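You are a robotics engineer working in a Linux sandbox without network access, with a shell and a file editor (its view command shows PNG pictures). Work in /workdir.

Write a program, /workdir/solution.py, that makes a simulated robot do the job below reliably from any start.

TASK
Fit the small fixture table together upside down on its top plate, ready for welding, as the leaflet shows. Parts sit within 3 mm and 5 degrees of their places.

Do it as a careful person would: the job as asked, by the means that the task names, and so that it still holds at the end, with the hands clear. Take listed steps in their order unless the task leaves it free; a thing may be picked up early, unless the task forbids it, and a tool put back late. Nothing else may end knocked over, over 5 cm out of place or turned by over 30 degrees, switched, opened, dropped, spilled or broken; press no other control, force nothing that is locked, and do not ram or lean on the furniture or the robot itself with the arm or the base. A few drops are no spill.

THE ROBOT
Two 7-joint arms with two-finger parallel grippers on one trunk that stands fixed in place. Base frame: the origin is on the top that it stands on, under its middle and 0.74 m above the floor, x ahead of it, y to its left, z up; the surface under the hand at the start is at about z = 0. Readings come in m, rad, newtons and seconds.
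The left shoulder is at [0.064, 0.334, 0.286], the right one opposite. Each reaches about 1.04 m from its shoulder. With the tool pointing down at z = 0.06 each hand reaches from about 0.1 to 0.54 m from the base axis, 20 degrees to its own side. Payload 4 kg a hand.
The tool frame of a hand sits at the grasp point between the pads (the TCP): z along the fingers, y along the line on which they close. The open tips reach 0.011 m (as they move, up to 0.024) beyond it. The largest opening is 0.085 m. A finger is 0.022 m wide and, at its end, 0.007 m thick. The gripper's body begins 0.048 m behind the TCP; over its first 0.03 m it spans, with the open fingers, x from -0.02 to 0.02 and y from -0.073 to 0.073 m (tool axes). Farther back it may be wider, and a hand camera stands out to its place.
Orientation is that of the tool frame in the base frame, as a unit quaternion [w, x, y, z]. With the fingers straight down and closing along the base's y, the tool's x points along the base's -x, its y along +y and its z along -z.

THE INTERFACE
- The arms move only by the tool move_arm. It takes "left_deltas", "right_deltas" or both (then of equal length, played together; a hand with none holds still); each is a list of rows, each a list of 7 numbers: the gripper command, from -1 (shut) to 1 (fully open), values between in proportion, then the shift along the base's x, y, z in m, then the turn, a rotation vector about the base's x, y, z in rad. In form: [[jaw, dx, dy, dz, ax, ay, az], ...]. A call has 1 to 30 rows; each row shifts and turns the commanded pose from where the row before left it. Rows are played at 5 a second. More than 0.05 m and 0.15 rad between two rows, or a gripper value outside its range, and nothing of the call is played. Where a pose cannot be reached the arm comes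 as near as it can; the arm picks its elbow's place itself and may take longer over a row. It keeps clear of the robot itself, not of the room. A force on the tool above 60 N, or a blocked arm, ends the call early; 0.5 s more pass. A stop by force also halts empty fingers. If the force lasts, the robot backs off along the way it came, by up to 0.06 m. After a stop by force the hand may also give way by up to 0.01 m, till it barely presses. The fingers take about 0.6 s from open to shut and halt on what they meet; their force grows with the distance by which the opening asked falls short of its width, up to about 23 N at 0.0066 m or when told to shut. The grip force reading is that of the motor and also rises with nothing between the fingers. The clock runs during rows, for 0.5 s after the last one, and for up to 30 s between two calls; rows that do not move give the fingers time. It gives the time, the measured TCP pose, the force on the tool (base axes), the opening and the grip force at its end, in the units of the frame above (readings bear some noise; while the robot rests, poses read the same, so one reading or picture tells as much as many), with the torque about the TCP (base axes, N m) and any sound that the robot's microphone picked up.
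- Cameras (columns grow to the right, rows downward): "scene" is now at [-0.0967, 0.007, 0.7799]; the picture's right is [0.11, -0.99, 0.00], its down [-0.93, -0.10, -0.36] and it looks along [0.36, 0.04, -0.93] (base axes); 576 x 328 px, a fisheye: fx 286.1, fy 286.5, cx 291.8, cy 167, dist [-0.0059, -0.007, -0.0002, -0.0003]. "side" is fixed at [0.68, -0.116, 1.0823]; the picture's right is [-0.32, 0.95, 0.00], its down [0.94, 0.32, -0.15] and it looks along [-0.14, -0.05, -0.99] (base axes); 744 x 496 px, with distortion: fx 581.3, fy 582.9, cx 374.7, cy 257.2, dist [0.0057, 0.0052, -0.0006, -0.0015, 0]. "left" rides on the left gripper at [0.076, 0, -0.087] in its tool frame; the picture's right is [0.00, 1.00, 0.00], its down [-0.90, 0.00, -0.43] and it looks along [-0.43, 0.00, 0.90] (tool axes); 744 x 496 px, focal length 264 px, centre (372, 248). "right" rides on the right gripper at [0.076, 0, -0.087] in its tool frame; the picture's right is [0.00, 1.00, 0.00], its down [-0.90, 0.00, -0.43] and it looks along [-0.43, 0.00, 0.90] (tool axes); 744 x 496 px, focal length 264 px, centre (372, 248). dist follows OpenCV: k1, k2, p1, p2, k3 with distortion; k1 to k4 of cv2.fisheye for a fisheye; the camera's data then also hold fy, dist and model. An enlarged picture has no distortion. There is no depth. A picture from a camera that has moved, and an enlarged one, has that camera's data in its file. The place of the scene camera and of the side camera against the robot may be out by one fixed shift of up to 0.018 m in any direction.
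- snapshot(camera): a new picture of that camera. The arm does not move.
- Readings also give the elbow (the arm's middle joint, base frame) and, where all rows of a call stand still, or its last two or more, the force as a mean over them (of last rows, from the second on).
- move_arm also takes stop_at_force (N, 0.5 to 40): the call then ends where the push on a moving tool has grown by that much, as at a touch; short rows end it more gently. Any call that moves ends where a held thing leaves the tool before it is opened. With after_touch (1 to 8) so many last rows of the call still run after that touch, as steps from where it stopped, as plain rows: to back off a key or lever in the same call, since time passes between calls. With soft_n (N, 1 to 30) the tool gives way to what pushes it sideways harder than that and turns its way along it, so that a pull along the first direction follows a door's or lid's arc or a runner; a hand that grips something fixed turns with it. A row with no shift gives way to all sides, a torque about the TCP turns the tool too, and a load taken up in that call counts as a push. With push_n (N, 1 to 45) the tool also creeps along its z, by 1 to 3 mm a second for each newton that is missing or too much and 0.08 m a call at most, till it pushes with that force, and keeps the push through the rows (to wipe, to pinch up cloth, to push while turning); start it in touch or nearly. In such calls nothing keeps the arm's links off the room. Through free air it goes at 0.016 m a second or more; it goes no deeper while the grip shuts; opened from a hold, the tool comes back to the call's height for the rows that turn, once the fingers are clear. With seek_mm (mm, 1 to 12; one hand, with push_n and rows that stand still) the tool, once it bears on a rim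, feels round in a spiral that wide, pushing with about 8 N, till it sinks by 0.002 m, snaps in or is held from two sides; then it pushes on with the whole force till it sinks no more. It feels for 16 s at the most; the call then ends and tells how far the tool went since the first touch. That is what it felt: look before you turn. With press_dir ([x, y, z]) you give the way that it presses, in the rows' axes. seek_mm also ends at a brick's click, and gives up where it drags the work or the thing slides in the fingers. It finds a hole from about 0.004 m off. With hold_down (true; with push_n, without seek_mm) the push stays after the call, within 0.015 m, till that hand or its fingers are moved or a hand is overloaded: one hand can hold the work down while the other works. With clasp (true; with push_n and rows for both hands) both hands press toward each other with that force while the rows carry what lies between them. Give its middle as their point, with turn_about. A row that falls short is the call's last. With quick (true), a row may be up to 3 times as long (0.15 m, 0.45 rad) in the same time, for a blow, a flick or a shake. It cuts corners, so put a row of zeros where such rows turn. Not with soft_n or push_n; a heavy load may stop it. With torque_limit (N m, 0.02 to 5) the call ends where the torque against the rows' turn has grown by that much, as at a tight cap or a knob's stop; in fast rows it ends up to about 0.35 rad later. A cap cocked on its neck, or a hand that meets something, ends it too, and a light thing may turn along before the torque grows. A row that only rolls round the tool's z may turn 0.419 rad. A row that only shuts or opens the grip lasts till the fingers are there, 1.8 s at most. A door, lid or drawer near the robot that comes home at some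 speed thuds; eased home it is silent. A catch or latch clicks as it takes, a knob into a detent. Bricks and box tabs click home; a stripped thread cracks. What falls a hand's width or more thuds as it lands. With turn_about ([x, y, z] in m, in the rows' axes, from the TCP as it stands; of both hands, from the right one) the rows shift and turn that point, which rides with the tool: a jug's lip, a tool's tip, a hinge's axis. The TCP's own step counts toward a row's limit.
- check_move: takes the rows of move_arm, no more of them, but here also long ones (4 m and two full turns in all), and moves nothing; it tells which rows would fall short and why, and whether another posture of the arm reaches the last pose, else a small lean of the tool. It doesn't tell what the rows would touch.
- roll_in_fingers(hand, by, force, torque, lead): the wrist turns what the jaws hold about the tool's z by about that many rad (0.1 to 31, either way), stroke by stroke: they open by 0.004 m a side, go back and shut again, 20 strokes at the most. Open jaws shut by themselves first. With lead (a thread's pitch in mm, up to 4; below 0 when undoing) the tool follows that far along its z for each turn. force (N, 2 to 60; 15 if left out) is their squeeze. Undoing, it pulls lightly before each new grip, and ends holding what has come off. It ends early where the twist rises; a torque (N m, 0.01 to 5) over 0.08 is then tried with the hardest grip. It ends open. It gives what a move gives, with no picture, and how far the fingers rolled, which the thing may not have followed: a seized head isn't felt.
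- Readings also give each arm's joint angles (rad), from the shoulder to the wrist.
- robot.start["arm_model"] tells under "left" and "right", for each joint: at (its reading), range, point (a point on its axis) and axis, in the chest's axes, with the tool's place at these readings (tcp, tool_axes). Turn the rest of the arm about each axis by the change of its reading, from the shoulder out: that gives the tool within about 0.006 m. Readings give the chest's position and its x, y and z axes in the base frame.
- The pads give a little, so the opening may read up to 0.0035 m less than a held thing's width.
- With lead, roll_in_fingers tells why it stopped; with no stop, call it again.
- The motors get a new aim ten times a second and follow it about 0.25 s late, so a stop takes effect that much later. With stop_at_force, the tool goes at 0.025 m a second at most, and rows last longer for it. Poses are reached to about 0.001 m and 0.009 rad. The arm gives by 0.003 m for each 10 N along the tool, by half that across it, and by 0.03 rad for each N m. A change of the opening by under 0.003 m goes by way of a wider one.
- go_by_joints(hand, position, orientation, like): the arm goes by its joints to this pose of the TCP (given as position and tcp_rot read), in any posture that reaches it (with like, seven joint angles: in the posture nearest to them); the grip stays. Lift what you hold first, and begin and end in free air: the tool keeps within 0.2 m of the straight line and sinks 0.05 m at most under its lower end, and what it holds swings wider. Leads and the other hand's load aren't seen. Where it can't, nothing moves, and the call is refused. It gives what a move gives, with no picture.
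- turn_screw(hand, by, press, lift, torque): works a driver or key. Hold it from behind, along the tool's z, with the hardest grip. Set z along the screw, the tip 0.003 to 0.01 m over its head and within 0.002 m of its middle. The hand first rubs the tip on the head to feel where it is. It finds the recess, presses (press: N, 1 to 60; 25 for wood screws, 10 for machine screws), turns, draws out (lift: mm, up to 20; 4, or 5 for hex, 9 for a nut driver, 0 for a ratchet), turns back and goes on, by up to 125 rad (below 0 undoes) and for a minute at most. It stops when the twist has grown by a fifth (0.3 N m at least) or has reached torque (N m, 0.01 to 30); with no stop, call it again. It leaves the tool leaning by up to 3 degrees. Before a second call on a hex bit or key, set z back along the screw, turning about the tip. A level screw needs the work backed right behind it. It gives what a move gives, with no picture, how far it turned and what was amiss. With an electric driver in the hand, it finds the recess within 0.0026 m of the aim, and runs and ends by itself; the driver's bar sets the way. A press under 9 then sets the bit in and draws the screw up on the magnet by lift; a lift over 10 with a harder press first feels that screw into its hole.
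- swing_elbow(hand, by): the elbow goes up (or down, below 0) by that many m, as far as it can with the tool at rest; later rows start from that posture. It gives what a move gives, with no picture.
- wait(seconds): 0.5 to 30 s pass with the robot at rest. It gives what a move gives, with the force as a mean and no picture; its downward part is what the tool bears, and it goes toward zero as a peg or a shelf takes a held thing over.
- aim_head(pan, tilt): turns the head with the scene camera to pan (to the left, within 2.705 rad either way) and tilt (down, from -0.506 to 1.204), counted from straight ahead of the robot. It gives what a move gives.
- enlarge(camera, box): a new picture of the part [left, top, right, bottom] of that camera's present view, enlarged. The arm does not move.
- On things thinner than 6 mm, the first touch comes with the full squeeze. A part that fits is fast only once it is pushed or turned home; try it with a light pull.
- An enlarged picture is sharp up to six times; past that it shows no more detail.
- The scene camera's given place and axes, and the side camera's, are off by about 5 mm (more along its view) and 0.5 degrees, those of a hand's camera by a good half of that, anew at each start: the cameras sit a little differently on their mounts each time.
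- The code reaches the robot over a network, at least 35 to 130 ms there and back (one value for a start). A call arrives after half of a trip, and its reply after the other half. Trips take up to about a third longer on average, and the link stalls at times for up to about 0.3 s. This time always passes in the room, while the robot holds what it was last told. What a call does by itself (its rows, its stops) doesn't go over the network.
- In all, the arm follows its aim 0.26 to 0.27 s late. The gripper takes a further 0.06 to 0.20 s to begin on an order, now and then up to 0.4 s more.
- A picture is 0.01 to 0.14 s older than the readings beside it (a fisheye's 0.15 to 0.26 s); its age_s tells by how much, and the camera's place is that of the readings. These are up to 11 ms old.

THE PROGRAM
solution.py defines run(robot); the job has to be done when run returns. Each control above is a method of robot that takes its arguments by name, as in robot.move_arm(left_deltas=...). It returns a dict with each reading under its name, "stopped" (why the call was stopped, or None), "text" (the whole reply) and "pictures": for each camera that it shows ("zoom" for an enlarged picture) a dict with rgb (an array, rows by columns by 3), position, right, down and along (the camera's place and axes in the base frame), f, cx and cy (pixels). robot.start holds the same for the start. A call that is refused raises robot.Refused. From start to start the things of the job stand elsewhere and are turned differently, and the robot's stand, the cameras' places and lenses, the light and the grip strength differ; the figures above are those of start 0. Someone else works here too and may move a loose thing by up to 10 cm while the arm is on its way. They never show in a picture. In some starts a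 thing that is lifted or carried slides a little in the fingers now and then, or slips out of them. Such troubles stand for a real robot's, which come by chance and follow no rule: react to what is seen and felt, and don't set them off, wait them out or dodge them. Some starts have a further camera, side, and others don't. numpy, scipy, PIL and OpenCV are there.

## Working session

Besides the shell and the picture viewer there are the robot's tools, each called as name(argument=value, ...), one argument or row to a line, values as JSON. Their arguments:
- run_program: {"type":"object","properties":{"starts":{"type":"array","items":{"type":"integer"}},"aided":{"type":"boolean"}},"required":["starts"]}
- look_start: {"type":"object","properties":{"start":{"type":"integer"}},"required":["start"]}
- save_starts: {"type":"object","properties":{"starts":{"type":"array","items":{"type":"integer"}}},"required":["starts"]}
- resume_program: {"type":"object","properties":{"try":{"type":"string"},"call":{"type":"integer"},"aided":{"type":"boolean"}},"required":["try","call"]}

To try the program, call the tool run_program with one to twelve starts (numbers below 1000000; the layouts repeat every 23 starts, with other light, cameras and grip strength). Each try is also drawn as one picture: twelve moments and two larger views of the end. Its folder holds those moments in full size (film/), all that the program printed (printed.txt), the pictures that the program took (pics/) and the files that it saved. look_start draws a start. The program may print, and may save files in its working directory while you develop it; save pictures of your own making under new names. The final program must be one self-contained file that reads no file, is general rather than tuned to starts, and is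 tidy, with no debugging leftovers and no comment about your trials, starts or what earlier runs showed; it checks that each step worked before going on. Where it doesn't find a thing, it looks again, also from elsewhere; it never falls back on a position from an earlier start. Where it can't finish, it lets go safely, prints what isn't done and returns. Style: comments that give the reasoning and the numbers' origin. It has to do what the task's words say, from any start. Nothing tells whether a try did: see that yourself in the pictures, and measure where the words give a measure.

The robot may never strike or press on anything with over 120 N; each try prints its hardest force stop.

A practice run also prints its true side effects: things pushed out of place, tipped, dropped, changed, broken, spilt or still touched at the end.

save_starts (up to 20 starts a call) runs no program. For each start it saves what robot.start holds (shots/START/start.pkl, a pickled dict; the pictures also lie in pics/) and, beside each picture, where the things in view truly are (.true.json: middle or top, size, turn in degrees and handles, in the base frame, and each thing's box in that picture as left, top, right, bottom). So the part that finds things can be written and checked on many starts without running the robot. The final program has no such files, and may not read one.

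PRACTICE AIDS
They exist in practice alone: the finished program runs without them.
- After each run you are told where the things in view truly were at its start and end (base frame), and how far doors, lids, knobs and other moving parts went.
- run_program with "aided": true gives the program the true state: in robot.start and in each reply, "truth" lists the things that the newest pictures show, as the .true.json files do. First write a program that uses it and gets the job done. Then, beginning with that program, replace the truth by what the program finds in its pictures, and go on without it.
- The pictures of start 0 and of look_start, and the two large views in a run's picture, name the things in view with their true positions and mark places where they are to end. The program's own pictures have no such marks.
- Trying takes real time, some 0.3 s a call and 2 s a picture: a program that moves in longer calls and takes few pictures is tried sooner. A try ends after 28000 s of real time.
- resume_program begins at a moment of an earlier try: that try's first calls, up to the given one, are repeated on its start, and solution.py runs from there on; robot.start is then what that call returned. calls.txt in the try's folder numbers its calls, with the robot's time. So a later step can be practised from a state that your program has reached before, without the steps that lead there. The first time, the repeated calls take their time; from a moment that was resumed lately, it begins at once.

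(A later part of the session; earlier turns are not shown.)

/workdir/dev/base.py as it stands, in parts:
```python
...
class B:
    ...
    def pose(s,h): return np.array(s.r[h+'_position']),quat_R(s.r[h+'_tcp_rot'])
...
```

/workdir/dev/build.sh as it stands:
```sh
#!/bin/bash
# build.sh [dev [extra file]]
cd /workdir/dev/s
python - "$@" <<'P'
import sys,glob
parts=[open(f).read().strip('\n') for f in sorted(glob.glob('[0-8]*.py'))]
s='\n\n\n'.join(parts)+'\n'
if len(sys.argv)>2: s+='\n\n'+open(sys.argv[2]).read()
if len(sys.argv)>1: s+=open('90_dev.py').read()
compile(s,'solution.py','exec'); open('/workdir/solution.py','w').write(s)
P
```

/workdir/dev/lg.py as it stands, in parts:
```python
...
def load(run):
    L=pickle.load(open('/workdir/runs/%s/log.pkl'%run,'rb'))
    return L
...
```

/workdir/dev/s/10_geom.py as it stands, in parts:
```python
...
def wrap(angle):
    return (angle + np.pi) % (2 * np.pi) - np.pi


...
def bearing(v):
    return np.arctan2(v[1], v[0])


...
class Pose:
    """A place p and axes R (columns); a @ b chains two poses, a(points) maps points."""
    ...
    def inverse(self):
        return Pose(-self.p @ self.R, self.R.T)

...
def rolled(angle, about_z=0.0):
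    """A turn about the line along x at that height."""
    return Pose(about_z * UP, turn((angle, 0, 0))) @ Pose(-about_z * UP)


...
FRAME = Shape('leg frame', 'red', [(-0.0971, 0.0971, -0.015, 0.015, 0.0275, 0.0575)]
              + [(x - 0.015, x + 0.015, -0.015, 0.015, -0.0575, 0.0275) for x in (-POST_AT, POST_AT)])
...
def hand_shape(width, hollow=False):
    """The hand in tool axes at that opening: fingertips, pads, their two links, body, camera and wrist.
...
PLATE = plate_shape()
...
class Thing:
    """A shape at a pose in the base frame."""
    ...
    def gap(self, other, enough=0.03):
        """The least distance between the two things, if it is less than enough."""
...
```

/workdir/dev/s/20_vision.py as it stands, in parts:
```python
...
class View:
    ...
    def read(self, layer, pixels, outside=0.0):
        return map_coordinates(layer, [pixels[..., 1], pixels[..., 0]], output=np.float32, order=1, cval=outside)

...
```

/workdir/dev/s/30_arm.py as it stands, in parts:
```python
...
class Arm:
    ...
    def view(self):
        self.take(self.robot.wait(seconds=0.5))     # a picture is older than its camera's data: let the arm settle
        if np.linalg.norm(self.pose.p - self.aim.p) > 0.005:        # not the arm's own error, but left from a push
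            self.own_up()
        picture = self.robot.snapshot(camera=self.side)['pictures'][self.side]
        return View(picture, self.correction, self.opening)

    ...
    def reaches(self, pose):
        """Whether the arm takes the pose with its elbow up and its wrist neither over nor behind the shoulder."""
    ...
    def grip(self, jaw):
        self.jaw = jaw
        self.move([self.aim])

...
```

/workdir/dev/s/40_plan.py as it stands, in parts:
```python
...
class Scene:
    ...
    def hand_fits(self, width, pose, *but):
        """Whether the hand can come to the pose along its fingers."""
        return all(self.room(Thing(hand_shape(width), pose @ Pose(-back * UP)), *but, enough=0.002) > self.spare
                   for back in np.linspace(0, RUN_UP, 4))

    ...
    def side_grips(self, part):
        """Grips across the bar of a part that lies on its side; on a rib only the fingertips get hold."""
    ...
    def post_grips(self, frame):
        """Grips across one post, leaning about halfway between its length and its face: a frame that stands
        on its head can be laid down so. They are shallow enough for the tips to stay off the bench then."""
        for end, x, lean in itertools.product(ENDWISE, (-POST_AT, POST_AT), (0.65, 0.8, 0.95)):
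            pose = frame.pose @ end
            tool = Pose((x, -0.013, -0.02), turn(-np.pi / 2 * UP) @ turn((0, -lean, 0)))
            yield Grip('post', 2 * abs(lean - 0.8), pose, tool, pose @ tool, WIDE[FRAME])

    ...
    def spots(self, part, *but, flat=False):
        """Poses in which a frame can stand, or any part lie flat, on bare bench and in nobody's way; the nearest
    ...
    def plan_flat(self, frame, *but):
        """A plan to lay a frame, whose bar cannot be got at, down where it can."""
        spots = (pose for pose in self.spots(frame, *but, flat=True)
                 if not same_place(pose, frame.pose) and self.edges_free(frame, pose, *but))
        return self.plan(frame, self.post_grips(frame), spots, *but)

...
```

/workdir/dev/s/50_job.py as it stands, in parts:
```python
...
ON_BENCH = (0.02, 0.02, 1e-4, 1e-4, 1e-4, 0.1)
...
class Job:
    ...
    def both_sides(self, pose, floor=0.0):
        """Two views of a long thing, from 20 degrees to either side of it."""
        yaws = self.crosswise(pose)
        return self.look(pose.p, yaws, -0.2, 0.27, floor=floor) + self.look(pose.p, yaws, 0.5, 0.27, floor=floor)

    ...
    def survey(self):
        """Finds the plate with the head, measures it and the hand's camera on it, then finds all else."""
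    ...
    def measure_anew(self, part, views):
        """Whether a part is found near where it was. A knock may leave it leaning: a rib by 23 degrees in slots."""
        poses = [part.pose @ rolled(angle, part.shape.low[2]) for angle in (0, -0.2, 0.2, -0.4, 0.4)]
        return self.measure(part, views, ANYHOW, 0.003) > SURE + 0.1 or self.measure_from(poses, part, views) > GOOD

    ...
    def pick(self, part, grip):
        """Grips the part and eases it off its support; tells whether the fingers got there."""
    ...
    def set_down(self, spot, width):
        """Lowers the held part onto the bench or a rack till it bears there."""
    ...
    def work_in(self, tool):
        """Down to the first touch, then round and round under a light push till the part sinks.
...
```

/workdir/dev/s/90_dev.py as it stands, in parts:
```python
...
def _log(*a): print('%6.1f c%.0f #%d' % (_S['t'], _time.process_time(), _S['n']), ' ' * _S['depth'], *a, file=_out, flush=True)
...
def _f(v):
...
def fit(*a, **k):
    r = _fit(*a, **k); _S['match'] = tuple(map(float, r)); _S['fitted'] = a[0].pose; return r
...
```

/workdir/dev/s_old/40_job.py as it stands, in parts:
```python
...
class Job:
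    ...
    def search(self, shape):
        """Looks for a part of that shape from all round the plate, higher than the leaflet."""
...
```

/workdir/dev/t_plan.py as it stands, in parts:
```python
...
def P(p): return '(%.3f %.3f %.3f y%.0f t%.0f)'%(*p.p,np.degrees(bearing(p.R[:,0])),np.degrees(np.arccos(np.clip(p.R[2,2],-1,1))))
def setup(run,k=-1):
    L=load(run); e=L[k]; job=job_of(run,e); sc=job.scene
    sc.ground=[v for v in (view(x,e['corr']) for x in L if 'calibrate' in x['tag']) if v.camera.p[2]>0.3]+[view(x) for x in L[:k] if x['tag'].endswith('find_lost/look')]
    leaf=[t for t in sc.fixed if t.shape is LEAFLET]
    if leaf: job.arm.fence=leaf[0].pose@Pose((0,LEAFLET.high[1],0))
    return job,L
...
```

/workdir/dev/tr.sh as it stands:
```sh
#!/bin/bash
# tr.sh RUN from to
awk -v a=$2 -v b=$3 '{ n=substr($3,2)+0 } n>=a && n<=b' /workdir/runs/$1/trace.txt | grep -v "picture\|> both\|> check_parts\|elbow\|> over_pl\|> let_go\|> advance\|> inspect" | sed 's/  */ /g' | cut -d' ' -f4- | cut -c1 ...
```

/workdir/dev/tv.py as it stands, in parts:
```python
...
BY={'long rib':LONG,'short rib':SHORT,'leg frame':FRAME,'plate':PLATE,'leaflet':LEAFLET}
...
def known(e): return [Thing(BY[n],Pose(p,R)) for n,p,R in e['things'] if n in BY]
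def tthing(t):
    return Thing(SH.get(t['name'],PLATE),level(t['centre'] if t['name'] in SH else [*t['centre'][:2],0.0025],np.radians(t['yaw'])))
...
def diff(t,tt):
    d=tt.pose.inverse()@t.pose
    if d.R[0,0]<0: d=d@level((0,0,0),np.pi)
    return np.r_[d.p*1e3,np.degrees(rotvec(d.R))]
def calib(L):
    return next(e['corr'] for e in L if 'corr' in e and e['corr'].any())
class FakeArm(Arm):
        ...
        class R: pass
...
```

run_program(
  starts=[40,44,45,46],
  aided=true,
)

```text
start 40: the program ran to its end; ended at 428 s after 337 calls; force stops 0; side effects: none; picture: runs/031_start40/film.png
truly, at the start (base frame, m): long rib middle [0.817, 0.175, 0.024], turned -90.0 degrees; short rib middle [0.217, 0.135, 0.024], turned -90.0 degrees; long rib middle [0.772, 0.175, 0.024], turned -90.0 degrees; short rib middle [0.172, 0.135, 0.024], turned -90.0 degrees; long rib middle [0.727, 0.175, 0.024], turned -90.0 degrees; short rib middle [0.127, 0.135, 0.024], turned -90.0 degrees; long rib middle [0.682, 0.175, 0.024], turned -90.0 degrees; short rib middle [0.082, 0.135, 0.024], turned -90.0 degrees; red leg frame middle [0.564, 0.275, 0.058], turned 177.0 degrees; red leg frame middle [0.313, 0.317, 0.058], turned -178.0 degrees; leaflet middle [0.401, -0.158, 0.133], turned -159.0 degrees; slotted top plate middle [0.45, 0.135, 0.003], turned -180.0 degrees
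truly, at the end (base frame, m): long rib middle [0.45, 0.227, 0.021], turned -180.0 degrees; short rib middle [0.348, 0.135, 0.021], turned -90.0 degrees; long rib middle [0.45, 0.043, 0.021], turned 0.0 degrees; short rib middle [0.552, 0.135, 0.021], turned -90.0 degrees; long rib middle [0.45, 0.192, 0.021], turned 0.0 degrees; short rib middle [0.313, 0.135, 0.021], turned 90.0 degrees; long rib middle [0.45, 0.078, 0.021], turned 0.0 degrees; short rib middle [0.587, 0.135, 0.021], turned -90.0 degrees; red leg frame middle [0.33, 0.134, 0.063], turned 90.0 degrees; red leg frame middle [0.569, 0.135, 0.063], turned 90.0 degrees; slotted top plate middle [0.45, 0.135, 0.003], turned -180.0 degrees; leaflet middle [0.401, -0.158, 0.133], turned -159.0 degrees
All ten parts are seen at their places.

start 44: the program ran to its end; ended at 450 s after 352 calls; force stops 0; side effects: none; picture: runs/031_start44/film.png
truly, at the start (base frame, m): long rib middle [0.817, 0.175, 0.024], turned -90.0 degrees; short rib middle [0.217, 0.135, 0.024], turned -90.0 degrees; long rib middle [0.772, 0.175, 0.024], turned -90.0 degrees; short rib middle [0.172, 0.135, 0.024], turned -90.0 degrees; long rib middle [0.728, 0.175, 0.024], turned -90.0 degrees; short rib middle [0.127, 0.135, 0.024], turned -90.0 degrees; long rib middle [0.683, 0.175, 0.024], turned -90.0 degrees; short rib middle [0.083, 0.135, 0.024], turned -90.0 degrees; red leg frame middle [0.529, 0.297, 0.058], turned 174.0 degrees; red leg frame middle [0.306, 0.323, 0.058], turned 10.0 degrees; leaflet middle [0.368, -0.094, 0.133], turned 177.0 degrees; slotted top plate middle [0.45, 0.135, 0.003], turned -180.0 degrees
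truly, at the end (base frame, m): long rib middle [0.45, 0.227, 0.021], turned 180.0 degrees; short rib middle [0.349, 0.135, 0.021], turned -90.0 degrees; long rib middle [0.45, 0.043, 0.021], turned 0.0 degrees; short rib middle [0.552, 0.135, 0.021], turned -90.0 degrees; long rib middle [0.45, 0.192, 0.021], turned 0.0 degrees; short rib middle [0.313, 0.135, 0.021], turned -90.0 degrees; long rib middle [0.45, 0.079, 0.021], turned 0.0 degrees; short rib middle [0.587, 0.135, 0.021], turned -90.0 degrees; red leg frame middle [0.33, 0.136, 0.063], turned 90.0 degrees; red leg frame middle [0.57, 0.136, 0.063], turned -90.0 degrees; slotted top plate middle [0.45, 0.135, 0.003], turned -180.0 degrees; leaflet middle [0.368, -0.094, 0.133], turned 177.0 degrees
All ten parts are seen at their places.

start 45: the program ran to its end; ended at 476 s after 342 calls; force stops 0; side effects: none; picture: runs/031_start45/film.png
truly, at the start (base frame, m): long rib middle [0.818, 0.175, 0.024], turned -90.0 degrees; short rib middle [0.218, 0.135, 0.024], turned -90.0 degrees; long rib middle [0.773, 0.175, 0.024], turned -90.0 degrees; short rib middle [0.173, 0.135, 0.024], turned -90.0 degrees; long rib middle [0.728, 0.175, 0.024], turned -90.0 degrees; short rib middle [0.128, 0.135, 0.024], turned -90.0 degrees; long rib middle [0.683, 0.175, 0.024], turned -90.0 degrees; short rib middle [0.083, 0.135, 0.024], turned -90.0 degrees; red leg frame middle [0.376, 0.327, 0.058], turned 31.0 degrees; red leg frame middle [0.254, 0.248, 0.058], turned 89.0 degrees; leaflet middle [0.348, -0.156, 0.133], turned -171.0 degrees; slotted top plate middle [0.45, 0.135, 0.003], turned -180.0 degrees
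truly, at the end (base frame, m): long rib middle [0.45, 0.227, 0.021], turned 180.0 degrees; short rib middle [0.349, 0.135, 0.021], turned -90.0 degrees; long rib middle [0.45, 0.043, 0.021], turned 0.0 degrees; short rib middle [0.552, 0.135, 0.021], turned 90.0 degrees; long rib middle [0.45, 0.191, 0.021], turned 0.0 degrees; short rib middle [0.313, 0.135, 0.021], turned 90.0 degrees; long rib middle [0.45, 0.078, 0.021], turned 0.0 degrees; short rib middle [0.587, 0.135, 0.021], turned -90.0 degrees; red leg frame middle [0.331, 0.135, 0.063], turned -90.0 degrees; red leg frame middle [0.57, 0.134, 0.063], turned 90.0 degrees; slotted top plate middle [0.45, 0.135, 0.003], turned 180.0 degrees; leaflet middle [0.348, -0.156, 0.133], turned -171.0 degrees
All ten parts are seen at their places.

start 46: the program ran to its end; ended at 490 s after 392 calls; force stops 0; side effects: none; picture: runs/031_start46/film.png
truly, at the start (base frame, m): long rib middle [0.702, -0.454, 0.024], turned -135.0 degrees; short rib middle [0.249, -0.058, 0.024], turned -135.0 degrees; long rib middle [0.67, -0.422, 0.024], turned -135.0 degrees; short rib middle [0.217, -0.027, 0.024], turned -135.0 degrees; long rib middle [0.638, -0.391, 0.024], turned -135.0 degrees; short rib middle [0.186, 0.005, 0.024], turned -135.0 degrees; long rib middle [0.606, -0.359, 0.024], turned -135.0 degrees; short rib middle [0.154, 0.037, 0.024], turned -135.0 degrees; red leg frame middle [0.559, -0.111, 0.058], turned 121.0 degrees; red leg frame middle [0.299, 0.136, 0.058], turned 120.0 degrees; leaflet middle [0.293, -0.53, 0.133], turned 123.0 degrees; slotted top plate middle [0.414, -0.223, 0.003], turned 135.0 degrees
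truly, at the end (base frame, m): long rib middle [0.349, -0.288, 0.021], turned 135.0 degrees; short rib middle [0.486, -0.294, 0.021], turned -135.0 degrees; long rib middle [0.479, -0.158, 0.021], turned 135.0 degrees; short rib middle [0.342, -0.151, 0.021], turned -135.0 degrees; long rib middle [0.374, -0.263, 0.021], turned 135.0 degrees; short rib middle [0.511, -0.32, 0.021], turned -135.0 degrees; long rib middle [0.454, -0.183, 0.021], turned 135.0 degrees; short rib middle [0.317, -0.126, 0.021], turned -135.0 degrees; red leg frame middle [0.498, -0.308, 0.063], turned -135.0 degrees; red leg frame middle [0.33, -0.138, 0.063], turned 45.0 degrees; slotted top plate middle [0.414, -0.223, 0.003], turned 135.0 degrees; leaflet middle [0.293, -0.53, 0.133], turned 123.0 degrees
All ten parts are seen at their places.
```

```bash
cd /workdir; python dev/brief.py 031 | cut -c1-500; dev/tr.sh 031_start44 312 360 190 | head -30
```

```text
031_start40 | 0#35 aside skimF | 0#49 w0 | 1#78 w1 | 2#107 w0 | 3#135 w0 | 4#163 w0 | 5#191 w0 | 6#219 w0 | 7#247 w0 | 8#276 w0 HOOK lay None#308 | 9#308 w0 END t427.8 cpu41
031_start44 | 0#35 aside skimT | 0#49 w2 | 1#79 w2 | 2#109 w2 | 3#139 w3 | 4#170 w0 | 5#198 w0 | 6#226 w1 | 7#256 w0 | 8#285 w3 HOOK lay None#321 | 9#321 w0 END t450.2 cpu39
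031_start45 JOINTS#9 | 0#37 aside skimF | 0#51 w0 | 1#80 w1 | 2#109 w0 | 3#137 w0 | 4#165 w0 | 5#193 w0 | 6#221 w0 | 7#250 w2 | 8#280 w0 HOOK lay None#312 | 9#312 w0 END t475.7 cpu42
031_start46 noview#19 | 0#31 aside skimT | 0#45 w2 | 1#77 w9F anew w9F w0 | 2#149 w6 | 3#183 w6 | 4#218 w1 | 5#247 w0 | 6#275 w0 | 7#303 w0 | 8#331 w0 HOOK lay None#363 | 9#363 w0 END t489.6 cpu35
#312 rest error [ 0.9 -2.4 -1. ]
#317 < track_plate True 0.90 0.88 0.92 plate@(0.4501 0.1356 0.0027 y0.0 t0) vs truth [-0.1 -0.6 -0.3] yaw 0.0 tilt 0.0/0
#320 rest error [ 0.6 -1.5 -1. ]
#321 HOOK lay None
#321 < next_plan PLAN leg frame@(0.3063 0.3237 0.0576 y10.2 t0) [top cost 0.00 tool-tilt 0 roll -0] goal (0.5693 0.1356 0.0627 y-90.0 t0) cpu 0.0
#326 < measure 0.93 leg frame@(0.3065 0.3236 0.0578 y10.2 t0) vs truth [ 0.6 0.5 -0.2] yaw 0.2 tilt 0.0/0 0.91 0.90 1.00
#326 < inspect True 
#326 > pick leg frame@(0.3065 0.3236 0.0578 y10.2 t0) [top cost 0.00 tool-tilt 0 roll -0]
#329 move ['stop_at_force'] pos-aim [-0.5 -0.5 -0.7] z 102.6 F [ 0.4 -0.4 -0.3] o 51.3 
#331 < pick True vs truth [ 0.4 -0.2 0.5] yaw 0.4 tilt 0.5/0
#331 > seat (0.1193 0.0000 0.0600 y-90.0 t0) True
#334 rest error [-0.6 -1.2 1.7]
#335 < track_plate True 0.99 0.98 1.00 plate@(0.4501 0.1354 0.0027 y-0.1 t0) vs truth [-0.1 -0.4 -0.3] yaw -0.1 tilt 0.0/0
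#338 move ['stop_at_force'] pos-aim [ 1.5 -0.3 0.1] z 146.7 F [ 1.1 0. -3.4] o 29.9 
#338 > work_in (0.5694 0.1358 0.1076 y-90.1 t180)
#340 move ['stop_at_force'] pos-aim [-0.3 -0.1 2.9] z 107.5 F [ 1.3 1.1 -2.1] o 29.9 stopped in row 9 (left hand): the force 
#340 < work_in True vs truth [ 0.6 0.3 -0.4] yaw -0.2 tilt 0.2/0
#340 < seat True 
#346 rest error [-1. 1. -5.8]
#350 rest error [3.7 0.5 4.7]
#351 < track_plate True 0.90 0.86 0.96 plate@(0.4502 0.1355 0.0027 y0.0 t0) vs truth [-0.2 -0.5 -0.3] yaw 0.0 tilt 0.0/0
#351 > withdraw
#352 END
```

```bash
cd /workdir && cat > /tmp/d.py <<'P'
import sys; sys.argv=['x']
exec(open('/workdir/dev/t_plan.py').read().split("if __name__")[0])
for run in ('031_start40','031_start44','031_start45','031_start46'):
    L=load(run); k=max(i for i,e in enumerate(L) if 'inspect' in e['tag']); job,L=setup(run,k); sc=job.scene; arm=sc.arm; sc.ground+=[view(L[k-1])]
    f=sc.loose[0]; sp=list(sc.spots(f,flat=True)); print(run,P(f.pose),len(sp),[P(s) for s in sp[:2]])
    print([(round(g.start.R[2,2],2),bool(arm.reaches(g.start)),bool(sc.hand_fits(g.width,g.start,f))) for g in sc.side_grips(f) if g.cost<1.1 and g.width>0.05 and arm.reaches(g.start)])
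P
python /tmp/d.py; dev/tr.sh 031_start46 45 150 150 | grep -v "rest error\|next_plan" | head -70
```

```text
031_start40 (0.313 0.317 0.057 y2 t0) 86 ['(0.418 0.332 0.015 y-180 t90)', '(0.418 0.332 0.015 y0 t90)']
[(np.float64(-0.0), True, False), (np.float64(-0.0), True, False), (np.float64(-0.0), True, False), (np.float64(-0.0), True, False), (np.float64(-0.0), True, False), (np.float64(-0.0), True, False), (np.float64(-0.0), True, False), (np.float64(-0.0), True, False), (np.float64(-0.0), True, False), (np.float64(-0.0), True, False)]
031_start44 (0.306 0.324 0.058 y10 t0) 99 ['(0.321 0.324 0.015 y0 t90)', '(0.321 0.339 0.015 y-180 t90)']
[(np.float64(-0.0), True, False), (np.float64(-0.0), True, False), (np.float64(-0.0), True, False), (np.float64(-0.0), True, False), (np.float64(-0.0), True, False), (np.float64(-0.0), True, False), (np.float64(-0.0), True, False), (np.float64(-0.0), True, False), (np.float64(-0.0), True, False), (np.float64(-0.0), True, False)]
031_start45 (0.254 -0.007 0.058 y0 t0) 203 ['(-0.061 0.113 0.015 y0 t90)', '(-0.061 0.128 0.015 y0 t90)']
[]
031_start46 (0.299 0.135 0.057 y120 t0) 185 ['(0.299 0.150 0.015 y-45 t90)', '(0.314 0.135 0.015 y-45 t90)']
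[]
#50 < measure 1.00 long rib@(0.6062 -0.3606 0.0245 y45.0 t0) vs truth [0.9 1.3 0.5] yaw 0.0 tilt 0.3/0 1.00 1.00 1.00
#50 < inspect True 
#50 > pick long rib@(0.6062 -0.3606 0.0245 y45.0 t0) [top cost 0.00 tool-tilt 0 roll 0]
#53 move ['stop_at_force'] pos-aim [ 0.2 0. -0. ] z 37.5 F [-0.2 -0.5 0.4] o 21.1 
#55 < pick True vs truth [ 1.1 -0.2 1.3] yaw 0.1 tilt 0.1/0
#55 > seat (0.0000 -0.0565 0.0185 y180.0 t0) True
#59 < track_plate True 0.95 0.98 0.89 plate@(0.4139 -0.2245 0.0026 y135.0 t0) vs truth [-1. 1.1 -0.4] yaw -0.0 tilt 0.0/0
#62 move ['stop_at_force'] pos-aim [ 1.1 -0.6 -0.2] z 41.3 F [-0.8 -0.1 -3.6] o 4.1 
#62 > work_in (0.4597 -0.1904 0.0345 y-45.0 t180)
#64 move ['stop_at_force'] pos-aim [0.4 0.6 8. ] z 39.5 F [-0.7 0.1 -3.8] o 4.1 stopped in row 3 (right hand): the force 
#65 move ['push_n'] pos-aim [ 0.3 -1.3 0. ] z 39.5 F [ 1.1 -3.4 4.5] o 4.1 
#66 move ['push_n'] pos-aim [-1.2 0.5 -1.7] z 37.8 F [-1.6 2.8 -3.1] o 4.1 
#67 move ['stop_at_force'] pos-aim [-1.3 0.5 3.5] z 35.0 F [-1.8 2.9 -2.9] o 4.1 stopped in row 2 (right hand): the force 
#67 < work_in True vs truth [1.5 0.6 0.6] yaw -0.0 tilt 0.3/0
#67 < seat True 
#77 < track_plate True 0.95 0.97 0.92 plate@(0.4135 -0.2244 0.0025 y135.0 t0) vs truth [-0.6 1.4 -0.5] yaw -0.0 tilt 0.0/0
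#81 < measure 0.99 long rib@(0.6378 -0.3924 0.0246 y45.0 t0) vs truth [1.1 0.9 0.6] yaw 0.0 tilt 0.2/0 0.99 1.00 0.96
#81 < inspect True 
#81 > pick long rib@(0.6378 -0.3924 0.0246 y45.0 t0) [top cost 0.00 tool-tilt 0 roll 0]
#84 move ['stop_at_force'] pos-aim [-0.9 -1.6 0.3] z 37.9 F [ 0. 0.4 -0.8] o 20.6 
#86 < pick True vs truth [ 2. -0.4 1.1] yaw 0.2 tilt 0.3/0
#86 > seat (0.0000 0.0565 0.0185 y180.0 t0) True
#90 < track_plate True 0.97 0.96 0.98 plate@(0.4138 -0.2245 0.0024 y135.1 t0) vs truth [-0.9 1.2 -0.6] yaw 0.1 tilt 0.0/0
#93 move ['stop_at_force'] pos-aim [ 1.7 -2. -0.1] z 41.1 F [ 0.4 0.8 -3.4] o 3.8 
#93 > work_in (0.3792 -0.2697 0.0342 y-44.9 t180)
#95 move ['stop_at_force'] pos-aim [-0.7 0.4 8.2] z 39.4 F [ 0.6 0.1 -2.9] o 3.8 stopped in row 3 (right hand): the force 
#96 move ['push_n'] pos-aim [-0.4 -1.1 -0.2] z 39.2 F [-2. -1.4 6.6] o 3.8 
#97 move ['push_n'] pos-aim [0.5 0.4 0. ] z 39.2 F [-0.5 0.8 2.4] o 3.8 
#98 move ['push_n'] pos-aim [-0.1 -0.4 0. ] z 39.2 F [-1.4 1.6 1.4] o 3.8 
#99 move ['push_n'] pos-aim [-0.1 -1.3 0.2] z 39.4 F [ 0.4 -0.6 -3. ] o 3.8 
#100 move ['push_n'] pos-aim [ 0.9 -1.2 -0.6] z 38.8 F [-0.1 -2.1 1.7] o 3.8 
#101 move ['push_n'] pos-aim [0.5 0.4 0.4] z 39.2 F [0.3 0.3 2.7] o 3.8 
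#102 move ['push_n'] pos-aim [-0.1 -1. -0.2] z 39.0 F [-1.1 0.1 0. ] o 3.8 
#103 move ['push_n'] pos-aim [-0.4 -0.8 0. ] z 39.0 F [-2.8 -0.8 3.8] o 3.8 
#103 > caught [0.378 -0.271 0.039] [0.708 -0.706 0.000]
#104 move [] pos-aim [ 0.4 0.2 -1. ] z 39.0 F [-0.1 -0.3 0.7] o 3.8 
#105 move [] pos-aim [ 0.9 0.1 -1.1] z 38.9 F [-0.3 0.1 3. ] o 3.8 
#106 move [] pos-aim [ 1.1 0. -1.1] z 38.9 F [ 1.2 -0.8 2.5] o 3.8 
#107 move ['push_n'] pos-aim [ 0.8 0. -1.1] z 38.9 F [-1.1 -1.3 6.2] o 3.8 
#107 < caught False vs truth [1.4 0.2 0.5] yaw 0.2 tilt 0.4/0
#107 < work_in False vs truth [1.4 0.2 0.5] yaw 0.2 tilt 0.4/0
#111 < track_plate True 0.96 0.96 0.98 plate@(0.4137 -0.2247 0.0023 y135.0 t0) vs truth [-1. 1.4 -0.7] yaw 0.0 tilt 0.0/0
#111 > grip_anew (0.0000 0.0565 0.0185 y180.0 t0)
#114 move ['stop_at_force'] pos-aim [1.1 0.5 5.2] z 39.0 F [ 0.7 0.3 -1.8] o 3.8 stopped in row 11 (right hand): the forc 
#118 < grip_anew None vs truth [ 2. 0.2 -0.3] yaw 0.1 tilt 0.0/0
#120 < track_plate True 0.96 0.99 0.90 plate@(0.4138 -0.2244 0.0023 y135.0 t0) vs truth [-0.8 1.1 -0.7] yaw 0.0 tilt 0.0/0
#123 move ['stop_at_force'] pos-aim [-0.3 -0.1 -0. ] z 40.4 F [-0. -0.7 -3.6] o 4.1 
#123 > work_in (0.3789 -0.2693 0.0334 y-45.0 t180)
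#125 move ['stop_at_force'] pos-aim [ 0.1 -0.2 6.8] z 37.2 F [ 0.8 0.3 -3.9] o 4.1 stopped in row 3 (right hand): the force 
#126 move ['push_n'] pos-aim [ 0.1 -1.4 0. ] z 37.2 F [ 0.1 -3. 4.9] o 4.1 
#127 move ['push_n'] pos-aim [ 0.7 0.7 -0.1] z 37.1 F [-0.4 0. 4.1] o 4.1 
#128 move ['push_n'] pos-aim [-0.1 0.3 0. ] z 37.1 F [-0.8 1.1 5.9] o 4.1 
#129 move ['push_n'] pos-aim [-0.6 -0.9 0. ] z 37.1 F [-1.5 -0.5 -0.1] o 4.1 
#130 move ['push_n'] pos-aim [0.7 0.1 0.1] z 37.2 F [ 1.5 -2. 2.7] o 4.1 
#131 move ['push_n'] pos-aim [ 0.6 0.8 -0.3] z 36.9 F [0.8 0.4 1.7] o 4.1 
#132 move ['push_n'] pos-aim [0.2 0.3 0. ] z 36.9 F [-0.2 1.1 3. ] o 4.1 
#133 move ['push_n'] pos-aim [ 0.1 -1. 0. ] z 36.9 F [-1.8 -1.8 4.2] o 4.1 
#133 > caught [0.379 -0.270 0.037] [0.708 -0.707 0.000]
#134 move [] pos-aim [ 0.2 1. -1. ] z 36.9 F [-1.6 1. 0.7] o 4.1 
#135 move [] pos-aim [ 0.9 0.7 -1.1] z 36.8 F [-0.4 -0.3 -0.5] o 4.1 
#136 move [] pos-aim [ 1.1 0.7 -1. ] z 36.9 F [-0.2 0.2 0.1] o 4.1 
#137 move ['push_n'] pos-aim [ 1.1 0.7 -1.1] z 36.8 F [-0.5 -0.8 4.6] o 4.1 
#137 < caught False vs truth [ 1.8 0.6 -0.8] yaw 0.2 tilt 0.0/0
#137 < work_in False vs truth [ 1.8 0.6 -0.8] yaw 0.2 tilt 0.0/0
#137 > work_in (0.3771 -0.2676 0.0334 y-45.0 t180)
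#139 move ['stop_at_force'] pos-aim [-1.3 0.7 1.8] z 32.2 F [ 0.7 0.8 -2.8] o 4.1 stopped in row 2 (right hand): the force 
#139 < work_in True vs truth [ 2.3 -0.5 -1.4] yaw -0.2 tilt 0.1/0
#139 < seat True 
#149 < track_plate True 0.95 0.99 0.91 plate@(0.4136 -0.2245 0.0024 y135.0 t0) vs truth [-0.8 1.4 -0.6] yaw -0.0 tilt 0.0/0
```

```bash
cd /workdir && python - <<'P'
import glob,re,numpy as np
np.set_printoptions(precision=1,suppress=True)
for f in sorted(glob.glob('runs/02[0-9]*/trace.txt')+glob.glob('runs/031*/trace.txt')+glob.glob('runs/01[89]*/trace.txt')):
    n=int(re.search(r'start(\d+)',f).group(1))
    if n%23 not in (0,7) and '031' not in f: continue
    T=open(f).read()
    v=np.array([[float(x) for x in m.split()] for m in re.findall(r'track_plate True .*?vs truth \[(.*?)\]',T)])
    w=[len(re.findall("push_n",m)) for m in re.findall(r'> work_in.*?< work_in',T,re.S)]
    pk=np.array([[float(x) for x in m.split()] for m in re.findall(r'< pick True vs truth \[(.*?)\]',T)])
    c=re.search(r'< survey.*(\[.*?\])\s*\n',T)
    print(f[5:17],v.mean(0) if len(v) else '',w,pk[:,0] if len(pk) else '',c and c.group(1))
P
```

```text
018_start0/t [ 0.4  1.1 -0.2] [] [-0.4  1.2  1.5  1.   1.8  1.2  1.6  1.7  0.7  0.2 -0.5] [ 1.7 -0.9  1.2 -1.4  7.8  0.6]
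019_start0/t [-0.1  1.1 -0.5] [] [-0.2  1.3  1.1  1.4  2.   0.7  0.1  1.5] [ 1.6 -0.8  1.5 -0.9  7.5  0.9]
020_start0/t [ 0.4  1.3 -0.4] [2, 2, 1, 1, 5, 0, 0, 0, 0, 1, 0] [-0.4  1.5  1.3  1.   0.8 -0.2  2.  -0.4 -0.2 -0.5  1.8  1.6  1.5  0.9
  0.7  1.6  1.  -0.5  0.2] [ 1.5 -0.9  1.5 -1.3  8.2  1.2]
021_start23/ [-0.2 -1.8 -0.5] [4, 3, 0, 8, 3, 0, 0, 0, 0] [ 0.  -1.6 -1.9 -1.3 -1.5 -1.2 -0.8 -2.4  3.7 -1.  -1.7 -1.4 -1.8 -1.5
 -1.5 -0.7 -0.6] [ 0.6 -2.7 -1.7 -6.3  3.7 -1.2]
022_start23/ [-0.3 -1.8 -0.3] [4, 3, 4, 3, 4, 0, 0, 0, 1, 2] [-0.6 -1.6 -1.5 -1.5 -1.4 -1.  -1.7 -1.7 -1.2 -0.7 -2.2 -1.6 -1.7 -2.
 -2.5 -0.6 -0.  -0. ] [ 0.9 -2.5 -1.7 -5.7  2.7  0. ]
022_start30/ [-0.3 -0.3 -0.5] [0, 0, 0, 1, 0, 0, 0, 2, 0, 0] [ 0.2 -0.  -0.2 -0.  -0.1 -0.4  0.3  0.3 -0.2  0.4 -0.  -0.6  0.5 -0.1
 -0.3] [-1.8 -2.  -5.3  0.8  2.1 -0.2]
028_start46/  [9, 2, 5, 6, 7, 0, 1, 0, 0, 0, 0]  [ 1.5  3.  -1.4  5.5  1.2 -7.1]
031_start40/ [ 0.3  0.  -0.6] [0, 1, 0, 0, 0, 0, 0, 0, 0, 0] [ 0.1  0.2 -0.7 -0.5  0.  -0.3  0.3 -0.1  0.2  0.7 -0. ] [ 2.4  2.3 -4.8 -3.9  0.6  4.2]
031_start44/ [-0.2 -0.5 -0.5] [2, 2, 2, 3, 0, 0, 1, 0, 3, 0] [ 0.  -1.  -1.  -0.6 -1.  -0.  -0.7 -1.  -0.2  0.2  0.4] [-1.1 -2.7 -0.5 -1.   0.6 -0.9]
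031_start45/ [ 0.2 -0.2 -0.6] [0, 1, 0, 0, 0, 0, 0, 2, 0, 0] [-0.1 -0.1 -0.5 -0.5 -0.6 -0.3 -0.2  0.  -0.8  0.6  0.1] [ 0.7  1.7 -0.2 -2.   3.6 -1.7]
031_start46/ [-0.7  1.3 -0.3] [2, 9, 9, 0, 6, 6, 1, 0, 0, 0, 0, 0] [-1.1  1.1  2.   2.1  2.   1.5  0.9  1.1  1.8 -0.7 -1.2] [ 1.1  2.6 -1.5  4.3  2.  -6.2]
```

```bash
cd /workdir && cat > /tmp/d.py <<'P'
import sys; runs=sys.argv[1:]; sys.argv=['x']
exec(open('/workdir/dev/t_plan.py').read().split("if __name__")[0])
for run in runs:
    L=load(run); corr=calib(L); print(run,corr*1e3)
    tr=next(t for e in L if e['truth'] for t in e['truth'] if 'plate' in t['name']); ref=tthing(tr)
    E=[e for e in L if 'calibrate' in e['tag']]+[e for e in L if 'seat' in e['tag']][:3]+[e for e in L if 'over_plate' in e['tag']][:2]
    for e in E:
        v=view(e,corr); T=known(e); out=[]
        for give in (ON_BENCH,(0.02,0.02,0.02,1e-4,1e-4,0.1)):
            p=Thing(PLATE,ref.pose); m=fit(p,[v],T[1:]+([Thing(BY[e['held'][0]],Pose(e['read'][e['cam']+'_position'],Rotation.from_quat(np.roll(e['read'][e['cam']+'_tcp_rot'],-1)).as_matrix())@Pose(*e['held'][1:]))] if e.get('held') else []),give); out.append(diff(p,ref)[:3])
        print('  ',e['tag'][-22:].ljust(22),ref.pose.inverse()(v.camera.p)*1e3,'yaw %.0f'%np.degrees(wrap(bearing(v.camera.R[:,0])-bearing(ref.pose.R[:,0]))),out[0][:2],out[1],'%.2f'%m.overall)
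P
python /tmp/d.py 031_start46 022_start23 031_start44
```

```text
031_start46 [ 1.14  2.6  -1.47  4.34  1.99 -6.19]
   survey/calibrate/look  [  3.47 -22.24 410.42] yaw -180 [-1.02  1.38] [-1.04  1.37  0.17] 0.91
   survey/calibrate/look  [-181.45    3.6   419.77] yaw -180 [-0.54  1.5 ] [-0.31  1.48 -0.62] 0.98
   survey/calibrate/look  [177.97  -3.14 419.59] yaw -180 [-0.83  1.59] [-1.    1.58 -0.38] 0.95
   survey/calibrate/look  [-34.17  47.14 234.86] yaw 36 [-0.81  1.51] [-0.85  1.52 -0.36] 0.99
   survey/calibrate/look  [-64.75 -19.77 190.58] yaw 108 [-0.89  1.39] [-0.87  1.39  0.17] 0.97
   survey/calibrate/look  [ -2.39 -57.11 235.18] yaw -180 [-0.89  1.5 ] [-0.89  1.49  0.17] 0.96
   assemble/advance/seat  [-86.69 -51.76 202.16] yaw 90 [-0.98  1.12] [-0.98  1.06  0.22] 0.96
   assemble/advance/seat  [-84.47  60.86 202.74] yaw 90 [-0.95  1.17] [-0.95  1.09 -0.35] 0.94
   assemble/advance/seat  [-84.6   60.04 200.13] yaw 90 [-1.06  1.48] [-1.05  1.39 -0.38] 0.96
   dvance/over_plate/look [-63.49 -30.59 328.29] yaw -180 [-0.74  1.23] [-0.72  1.24 -0.21] 0.93
   dvance/over_plate/look [ 56.29  28.66 327.99] yaw -180 [-0.5   1.54] [-0.48  1.53  0.1 ] 0.93
022_start23 [ 0.93 -2.47 -1.71 -5.75  2.67  0.01]
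   survey/calibrate/look  [-13.04 -41.58 419.56] yaw 180 [ 0.01 -1.79] [ 0.02 -1.77 -0.18] 0.95
   survey/calibrate/look  [-180.04   -8.45  418.62] yaw -180 [-0.22 -1.85] [ 0.06 -1.84 -0.77] 0.97
   survey/calibrate/look  [179.3  -10.58 418.88] yaw 180 [-0.37 -1.87] [-0.66 -1.87 -0.66] 0.95
   survey/calibrate/look  [-34.29  47.94 234.14] yaw 36 [-0.19 -1.8 ] [-0.14 -1.79  0.38] 0.99
   survey/calibrate/look  [-67.19 -24.12 189.87] yaw 108 [-0.1  -1.92] [-0.09 -1.92  0.04] 0.97
   survey/calibrate/look  [ -0.16 -63.97 234.76] yaw 180 [-0.26 -1.88] [-0.27 -1.86 -0.14] 0.96
   assemble/advance/seat  [-86.9  -59.54 199.61] yaw 90 [-0.06 -1.87] [-0.06 -1.8  -0.21] 0.89
   assemble/advance/seat  [-87.47  53.19 197.18] yaw 90 [-0.3  -1.66] [-0.31 -1.6   0.26] 0.96
   assemble/advance/seat  [-89.1  -95.39 198.26] yaw 90 [-0.05 -1.67] [ 0.2  -1.45 -0.4 ] 0.90
   dvance/over_plate/look [-61.67 -40.92 324.27] yaw -180 [-0.45 -1.81] [-0.43 -1.81 -0.36] 0.94
   dvance/over_plate/look [ 58.6   19.11 324.37] yaw -180 [-0.49 -1.94] [-0.49 -1.96 -0.06] 0.99
031_start44 [-1.07 -2.68 -0.51 -0.99  0.64 -0.93]
   survey/calibrate/look  [-17.95  63.22 415.55] yaw -0 [ 0.04 -0.51] [ 0.04 -0.49  0.27] 0.94
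   survey/calibrate/look  [178.24  -0.19 416.31] yaw 0 [-0.29 -0.37] [-0.39 -0.35 -0.2 ] 0.96
   survey/calibrate/look  [-183.26    0.71  417.51] yaw 0 [ 0.08 -0.39] [ 0.27 -0.36 -0.42] 0.99
   survey/calibrate/look  [  2.56 -47.52 418.15] yaw 180 [-0.12 -0.4 ] [-0.13 -0.39 -0.22] 0.96
   survey/calibrate/look  [-37.03 -53.63 229.75] yaw 144 [-0.1  -0.38] [-0.11 -0.37 -0.13] 0.97
   survey/calibrate/look  [-68.79  16.93 187.37] yaw 72 [-0.14 -0.35] [-0.15 -0.35 -0.14] 1.00
   survey/calibrate/look  [ -1.96  58.03 232.45] yaw -0 [-0.15 -0.35] [-0.15 -0.35  0.06] 0.98
   assemble/advance/seat  [-84.44  54.93 198.1 ] yaw 90 [-0.37 -0.35] [-0.37 -0.36 -0.04] 0.99
   assemble/advance/seat  [-86.84 -59.67 201.43] yaw 90 [-0.27 -0.63] [-0.3  -0.54 -0.27] 0.95
   assemble/advance/seat  [-82.08  90.63 201.86] yaw 90 [-0.49 -0.57] [-0.5  -0.59 -0.03] 0.96
   dvance/over_plate/look [ 57.54  37.96 324.7 ] yaw -0 [-0.1  -0.48] [-0.11 -0.48 -0.06] 0.94
   dvance/over_plate/look [-63.06 -21.24 326.4 ] yaw -0 [-0.14 -0.13] [-0.13 -0.13 -0.08] 0.96
```

```bash
cd /workdir && cat > /tmp/d.py <<'P'
import sys,re,pickle,numpy as np,glob
np.set_printoptions(precision=1,suppress=True,linewidth=200)
from scipy.spatial.transform import Rotation
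for run in sys.argv[1:]:
    T=open('runs/%s/trace.txt'%run).read().split('\n'); H=pickle.load(open('runs/%s/hist.pkl'%run,'rb')); side='right' if int(run.split('start')[1])%23==0 else 'left'
    out=[]; tgt=None
    for l in T:
        if '> seat' in l or '> grip_anew' in l: tgt=None
        m=re.search(r'#(\d+)\s+> work_in \((\S+) (\S+) (\S+) y(\S+) t(\d+)',l)
        if m and tgt is None: tgt=np.array([float(m.group(k)) for k in (2,3,4,5,6)])
        m=re.search(r'#(\d+)\s+< work_in True',l)
        if m:
            r=H[int(m.group(1))-1][2]; y=np.radians(tgt[3]); R=np.array([[np.cos(y),np.sin(y)],[-np.sin(y),np.cos(y)]])
            d=R@(np.array(r[side+'_position'][:2])-tgt[:2])*1e3; F=R@np.array(r[side+'_contact_force'][:2])
            Rm=Rotation.from_quat(np.roll(r[side+'_tcp_rot'],-1)).as_matrix()
            out.append('y%.0f/t%.0f %s F%s'%(tgt[3],180-tgt[4],d,np.round(F)))
    print(run,' | '.join(out))
P
python /tmp/d.py 031_start46 028_start46 022_start23 020_start0 031_start44 031_start40
```

```text
031_start46 y-45/t0 [-2.5  0.5] F[-2.  3.] | y-45/t0 [-3.8  0.7] F[1. 1.] | y-45/t0 [-3.3  0.6] F[1. 1.] | y-45/t0 [-2.8  0.5] F[-0.  1.] | y45/t0 [-0.1  1. ] F[-1. -1.] | y45/t0 [-0.1  1. ] F[0. 1.] | y45/t0 [0.1 0.4] F[-2.  3.] | y45/t3 [-0.2  0.5] F[-1.  0.] | y45/t0 [ 1.5 -0.2] F[ 0. -0.] | y45/t0 [0.7 0. ] F[-1.  0.]
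028_start46 y-45/t0 [-1.3  0.8] F[-1.  2.] | y-45/t0 [-2.1  1.7] F[-2. -1.] | y-45/t0 [-3.1  1.3] F[2. 1.] | y-45/t0 [-2.3  0.3] F[-3.  7.] | y45/t0 [0.1 0.9] F[0. 1.] | y45/t0 [0.4 1.2] F[1. 1.] | y45/t0 [-0.1  0.7] F[-0.  0.] | y45/t3 [0.3 0.8] F[-0.  1.] | y45/t0 [ 0.9 -0.2] F[3. 1.] | y45/t0 [0.5 0.5] F[0. 1.]
022_start23 y-45/t0 [ 0.8 -1.2] F[ 1. -3.] | y-45/t0 [ 0.2 -1.5] F[ 1. -1.] | y-45/t0 [ 1.3 -1.3] F[-1. -3.] | y-45/t0 [ 0.2 -2.2] F[-0.  0.] | y-45/t0 [ 1.1 -1.1] F[ 3. -2.] | y45/t0 [-0.6  0.6] F[0. 0.] | y45/t0 [-0.3  0.7] F[ 0. -0.] | y45/t0 [0.3 0.3] F[-0. -0.] | y45/t0 [-0.3  1.3] F[ 0. -1.] | y45/t0 [-1.2  0.4] F[1. 0.]
020_start0 y-45/t0 [-1.   0.8] F[-1.  3.] | y-45/t0 [-1.6  0.6] F[ 0. -0.] | y-45/t0 [-0.2  1.9] F[-1. -1.] | y-45/t0 [0.  1.6] F[ 0. -1.] | y-45/t0 [-1.3  1.7] F[-1. -3.] | y45/t0 [0.1 0.1] F[-0. -0.] | y45/t0 [-1.  -0.3] F[1. 1.] | y45/t0 [-0.9 -0.6] F[0. 1.] | y45/t0 [-0.6 -0.3] F[2. 0.] | y45/t0 [1.6 0.8] F[-0. -0.] | y45/t0 [0.1 0.4] F[1. 1.]
031_start44 y-0/t0 [-1.1  0. ] F[ 0. -2.] | y-0/t0 [-0.6 -0.2] F[-0. -1.] | y-0/t3 [-0.8 -0.2] F[-1. -1.] | y0/t20 [-0.1 -0.8] F[-1.  2.] | y-90/t3 [-0.5 -0.3] F[1. 0.] | y-90/t9 [ 0.2 -0.1] F[-1.  0.] | y-90/t11 [-0.8  0.3] F[-1. -4.] | y-90/t11 [-0.6  0.1] F[ 1. -4.] | y-90/t0 [-0.3 -2. ] F[0. 1.] | y-90/t0 [-0.3 -0.1] F[1. 1.]
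031_start40 y-0/t0 [0.  0.1] F[-0.  0.] | y0/t0 [0.  0.4] F[ 0. -2.] | y0/t3 [0.1 0. ] F[-1.  0.] | y0/t20 [ 0.2 -0.1] F[-0.  0.] | y-90/t3 [-0.5  0.3] F[0. 1.] | y-90/t3 [-0.4  0.5] F[ 0. -0.] | y90/t14 [-0.3 -0.4] F[0. 1.] | y-90/t11 [-0.2 -0.1] F[-0.  0.] | y-90/t0 [ 0.1 -0.3] F[-1. -0.] | y-90/t0 [0.4 0.9] F[0. 1.]
```

```bash
cd /workdir && cat > /tmp/d.py <<'P'
import sys; sys.argv=['x']
exec(open('/workdir/dev/t_plan.py').read().split("if __name__")[0])
for run in ['031_start40','031_start44','031_start45','031_start46','029_start9','029_start18','029_start27','029_start34','029_start26']:
    L=load(run); k=min(i for i,e in enumerate(L) if 'inspect' in e['tag']); job,L=setup(run,k); sc=job.scene; arm=sc.arm
    for f in [p for p in sc.loose if p.shape is FRAME]:
        real=sc.can_take
        sc.can_take = lambda part, g, *but: g.start.R[2, 2] < 0.05 and arm.reaches(g.start) and sc.hand_fits(g.width, g.start, part, *but) and Thing(hand_shape(g.width, True), g.start).gap(part, 0.002) > 0.001
        plan = sc.plan(f, [g for g in sc.side_grips(f) if g.cost < 2], itertools.islice(sc.spots(f, flat=True),60)); sc.can_take=real
        out=[run,P(f.pose),plan and P(plan.goal)]
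        if plan:
            p0=f.pose; f.pose=plan.goal
            plan = sc.plan(f, sc.post_grips(f), (s @ rolled(np.pi) for s in sc.spots(f))); out.append(plan and P(plan.goal))
            if plan:
                f.pose=plan.goal; plan=sc.plan_flat(f); out.append(plan and P(plan.goal))
            f.pose=p0
        print(*out,flush=True)
P
timeout 500 python /tmp/d.py
```

```text
031_start40 (0.564 0.275 0.057 y177 t0) (0.519 0.320 0.015 y-0 t90) (0.279 -0.010 0.058 y-0 t180) (0.099 -0.100 0.015 y-120 t90)
031_start40 (0.313 0.317 0.057 y2 t0) (-0.077 0.152 0.015 y150 t90) None
031_start44 (0.530 0.297 0.058 y174 t0) (0.530 0.327 0.015 y-0 t90) (0.530 0.342 0.058 y-0 t180) (0.530 0.327 0.015 y-0 t90)
031_start44 (0.306 0.324 0.058 y10 t0) None
031_start45 (0.254 0.248 0.058 y89 t0) None
031_start45 (0.376 0.327 0.058 y31 t0) None
031_start46 (0.560 -0.113 0.058 y121 t0) None
031_start46 (0.299 0.135 0.057 y120 t0) None
029_start9 (0.550 0.299 0.057 y171 t0) (0.550 0.329 0.015 y0 t90) (0.490 0.344 0.058 y0 t180) (0.490 0.329 0.015 y0 t90)
029_start9 (0.239 0.330 0.058 y169 t0) (-0.061 0.135 0.015 y-180 t90) None
029_start18 (0.516 0.304 0.058 y18 t0) (0.516 0.334 0.015 y-0 t90) (0.516 0.349 0.058 y-0 t180) (0.516 0.334 0.015 y-0 t90)
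029_start18 (0.239 0.320 0.058 y21 t0) (-0.061 0.140 0.015 y180 t90) None
029_start27 (0.503 0.317 0.057 y-2 t0) (0.203 -0.073 0.015 y30 t90) None
029_start27 (0.226 0.282 0.058 y-6 t0) None
029_start34 (0.641 0.190 0.058 y89 t0) None
029_start34 (0.238 0.303 0.058 y13 t0) (0.358 0.333 0.015 y0 t90) (0.388 0.333 0.058 y0 t180) (0.388 0.333 0.015 y-180 t90)
029_start26 (0.558 0.320 0.058 y13 t0) (0.153 -0.085 0.015 y60 t90) (-0.102 0.095 0.058 y180 t180) (0.063 -0.100 0.015 y-120 t90)
029_start26 (0.322 0.324 0.058 y18 t0) (-0.068 0.144 0.015 y180 t90) None
```

```bash
cd /workdir && cat > dev/hook_head.py <<'P'
_assemble = Job.assemble
def _head_first(self):
    """Practice only: stands a frame on its head, then lets the program go on."""
    sc = self.scene
    frame = min((p for p in sc.loose if p.shape is FRAME), key=lambda p: np.linalg.norm(p.pose.p[:2] - (0.5, 0.4)) + (p.pose.p[1] < 0.2))
    self.measure_anew(frame, self.both_sides(frame.pose))
    real = sc.can_take
    sc.can_take = lambda part, g, *but: g.start.R[2, 2] < 0.05 and self.arm.reaches(g.start) and sc.hand_fits(g.width, g.start, part, *but) and Thing(hand_shape(g.width, True), g.start).gap(part, 0.002) > 0.001
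    plan = sc.plan(frame, [g for g in sc.side_grips(frame) if g.cost < 2], sc.spots(frame, flat=True))
    sc.can_take = real
    _log('HOOK lay', _f(plan))
    if plan:
        self.pick(frame, plan.grip); self.set_down(plan.goal, plan.grip.width)
        self.measure_anew(frame, self.both_sides(frame.pose))
        plan = sc.plan(frame, sc.post_grips(frame), (s @ rolled(np.pi) for s in sc.spots(frame)))
        _log('HOOK head', _f(plan))
        if plan: self.pick(frame, plan.grip); self.set_down(plan.goal, plan.grip.width)
    _assemble(self)
Job.assemble = _head_first
P
dev/build.sh dev /workdir/dev/hook_head.py
```

```text
(no output)
```

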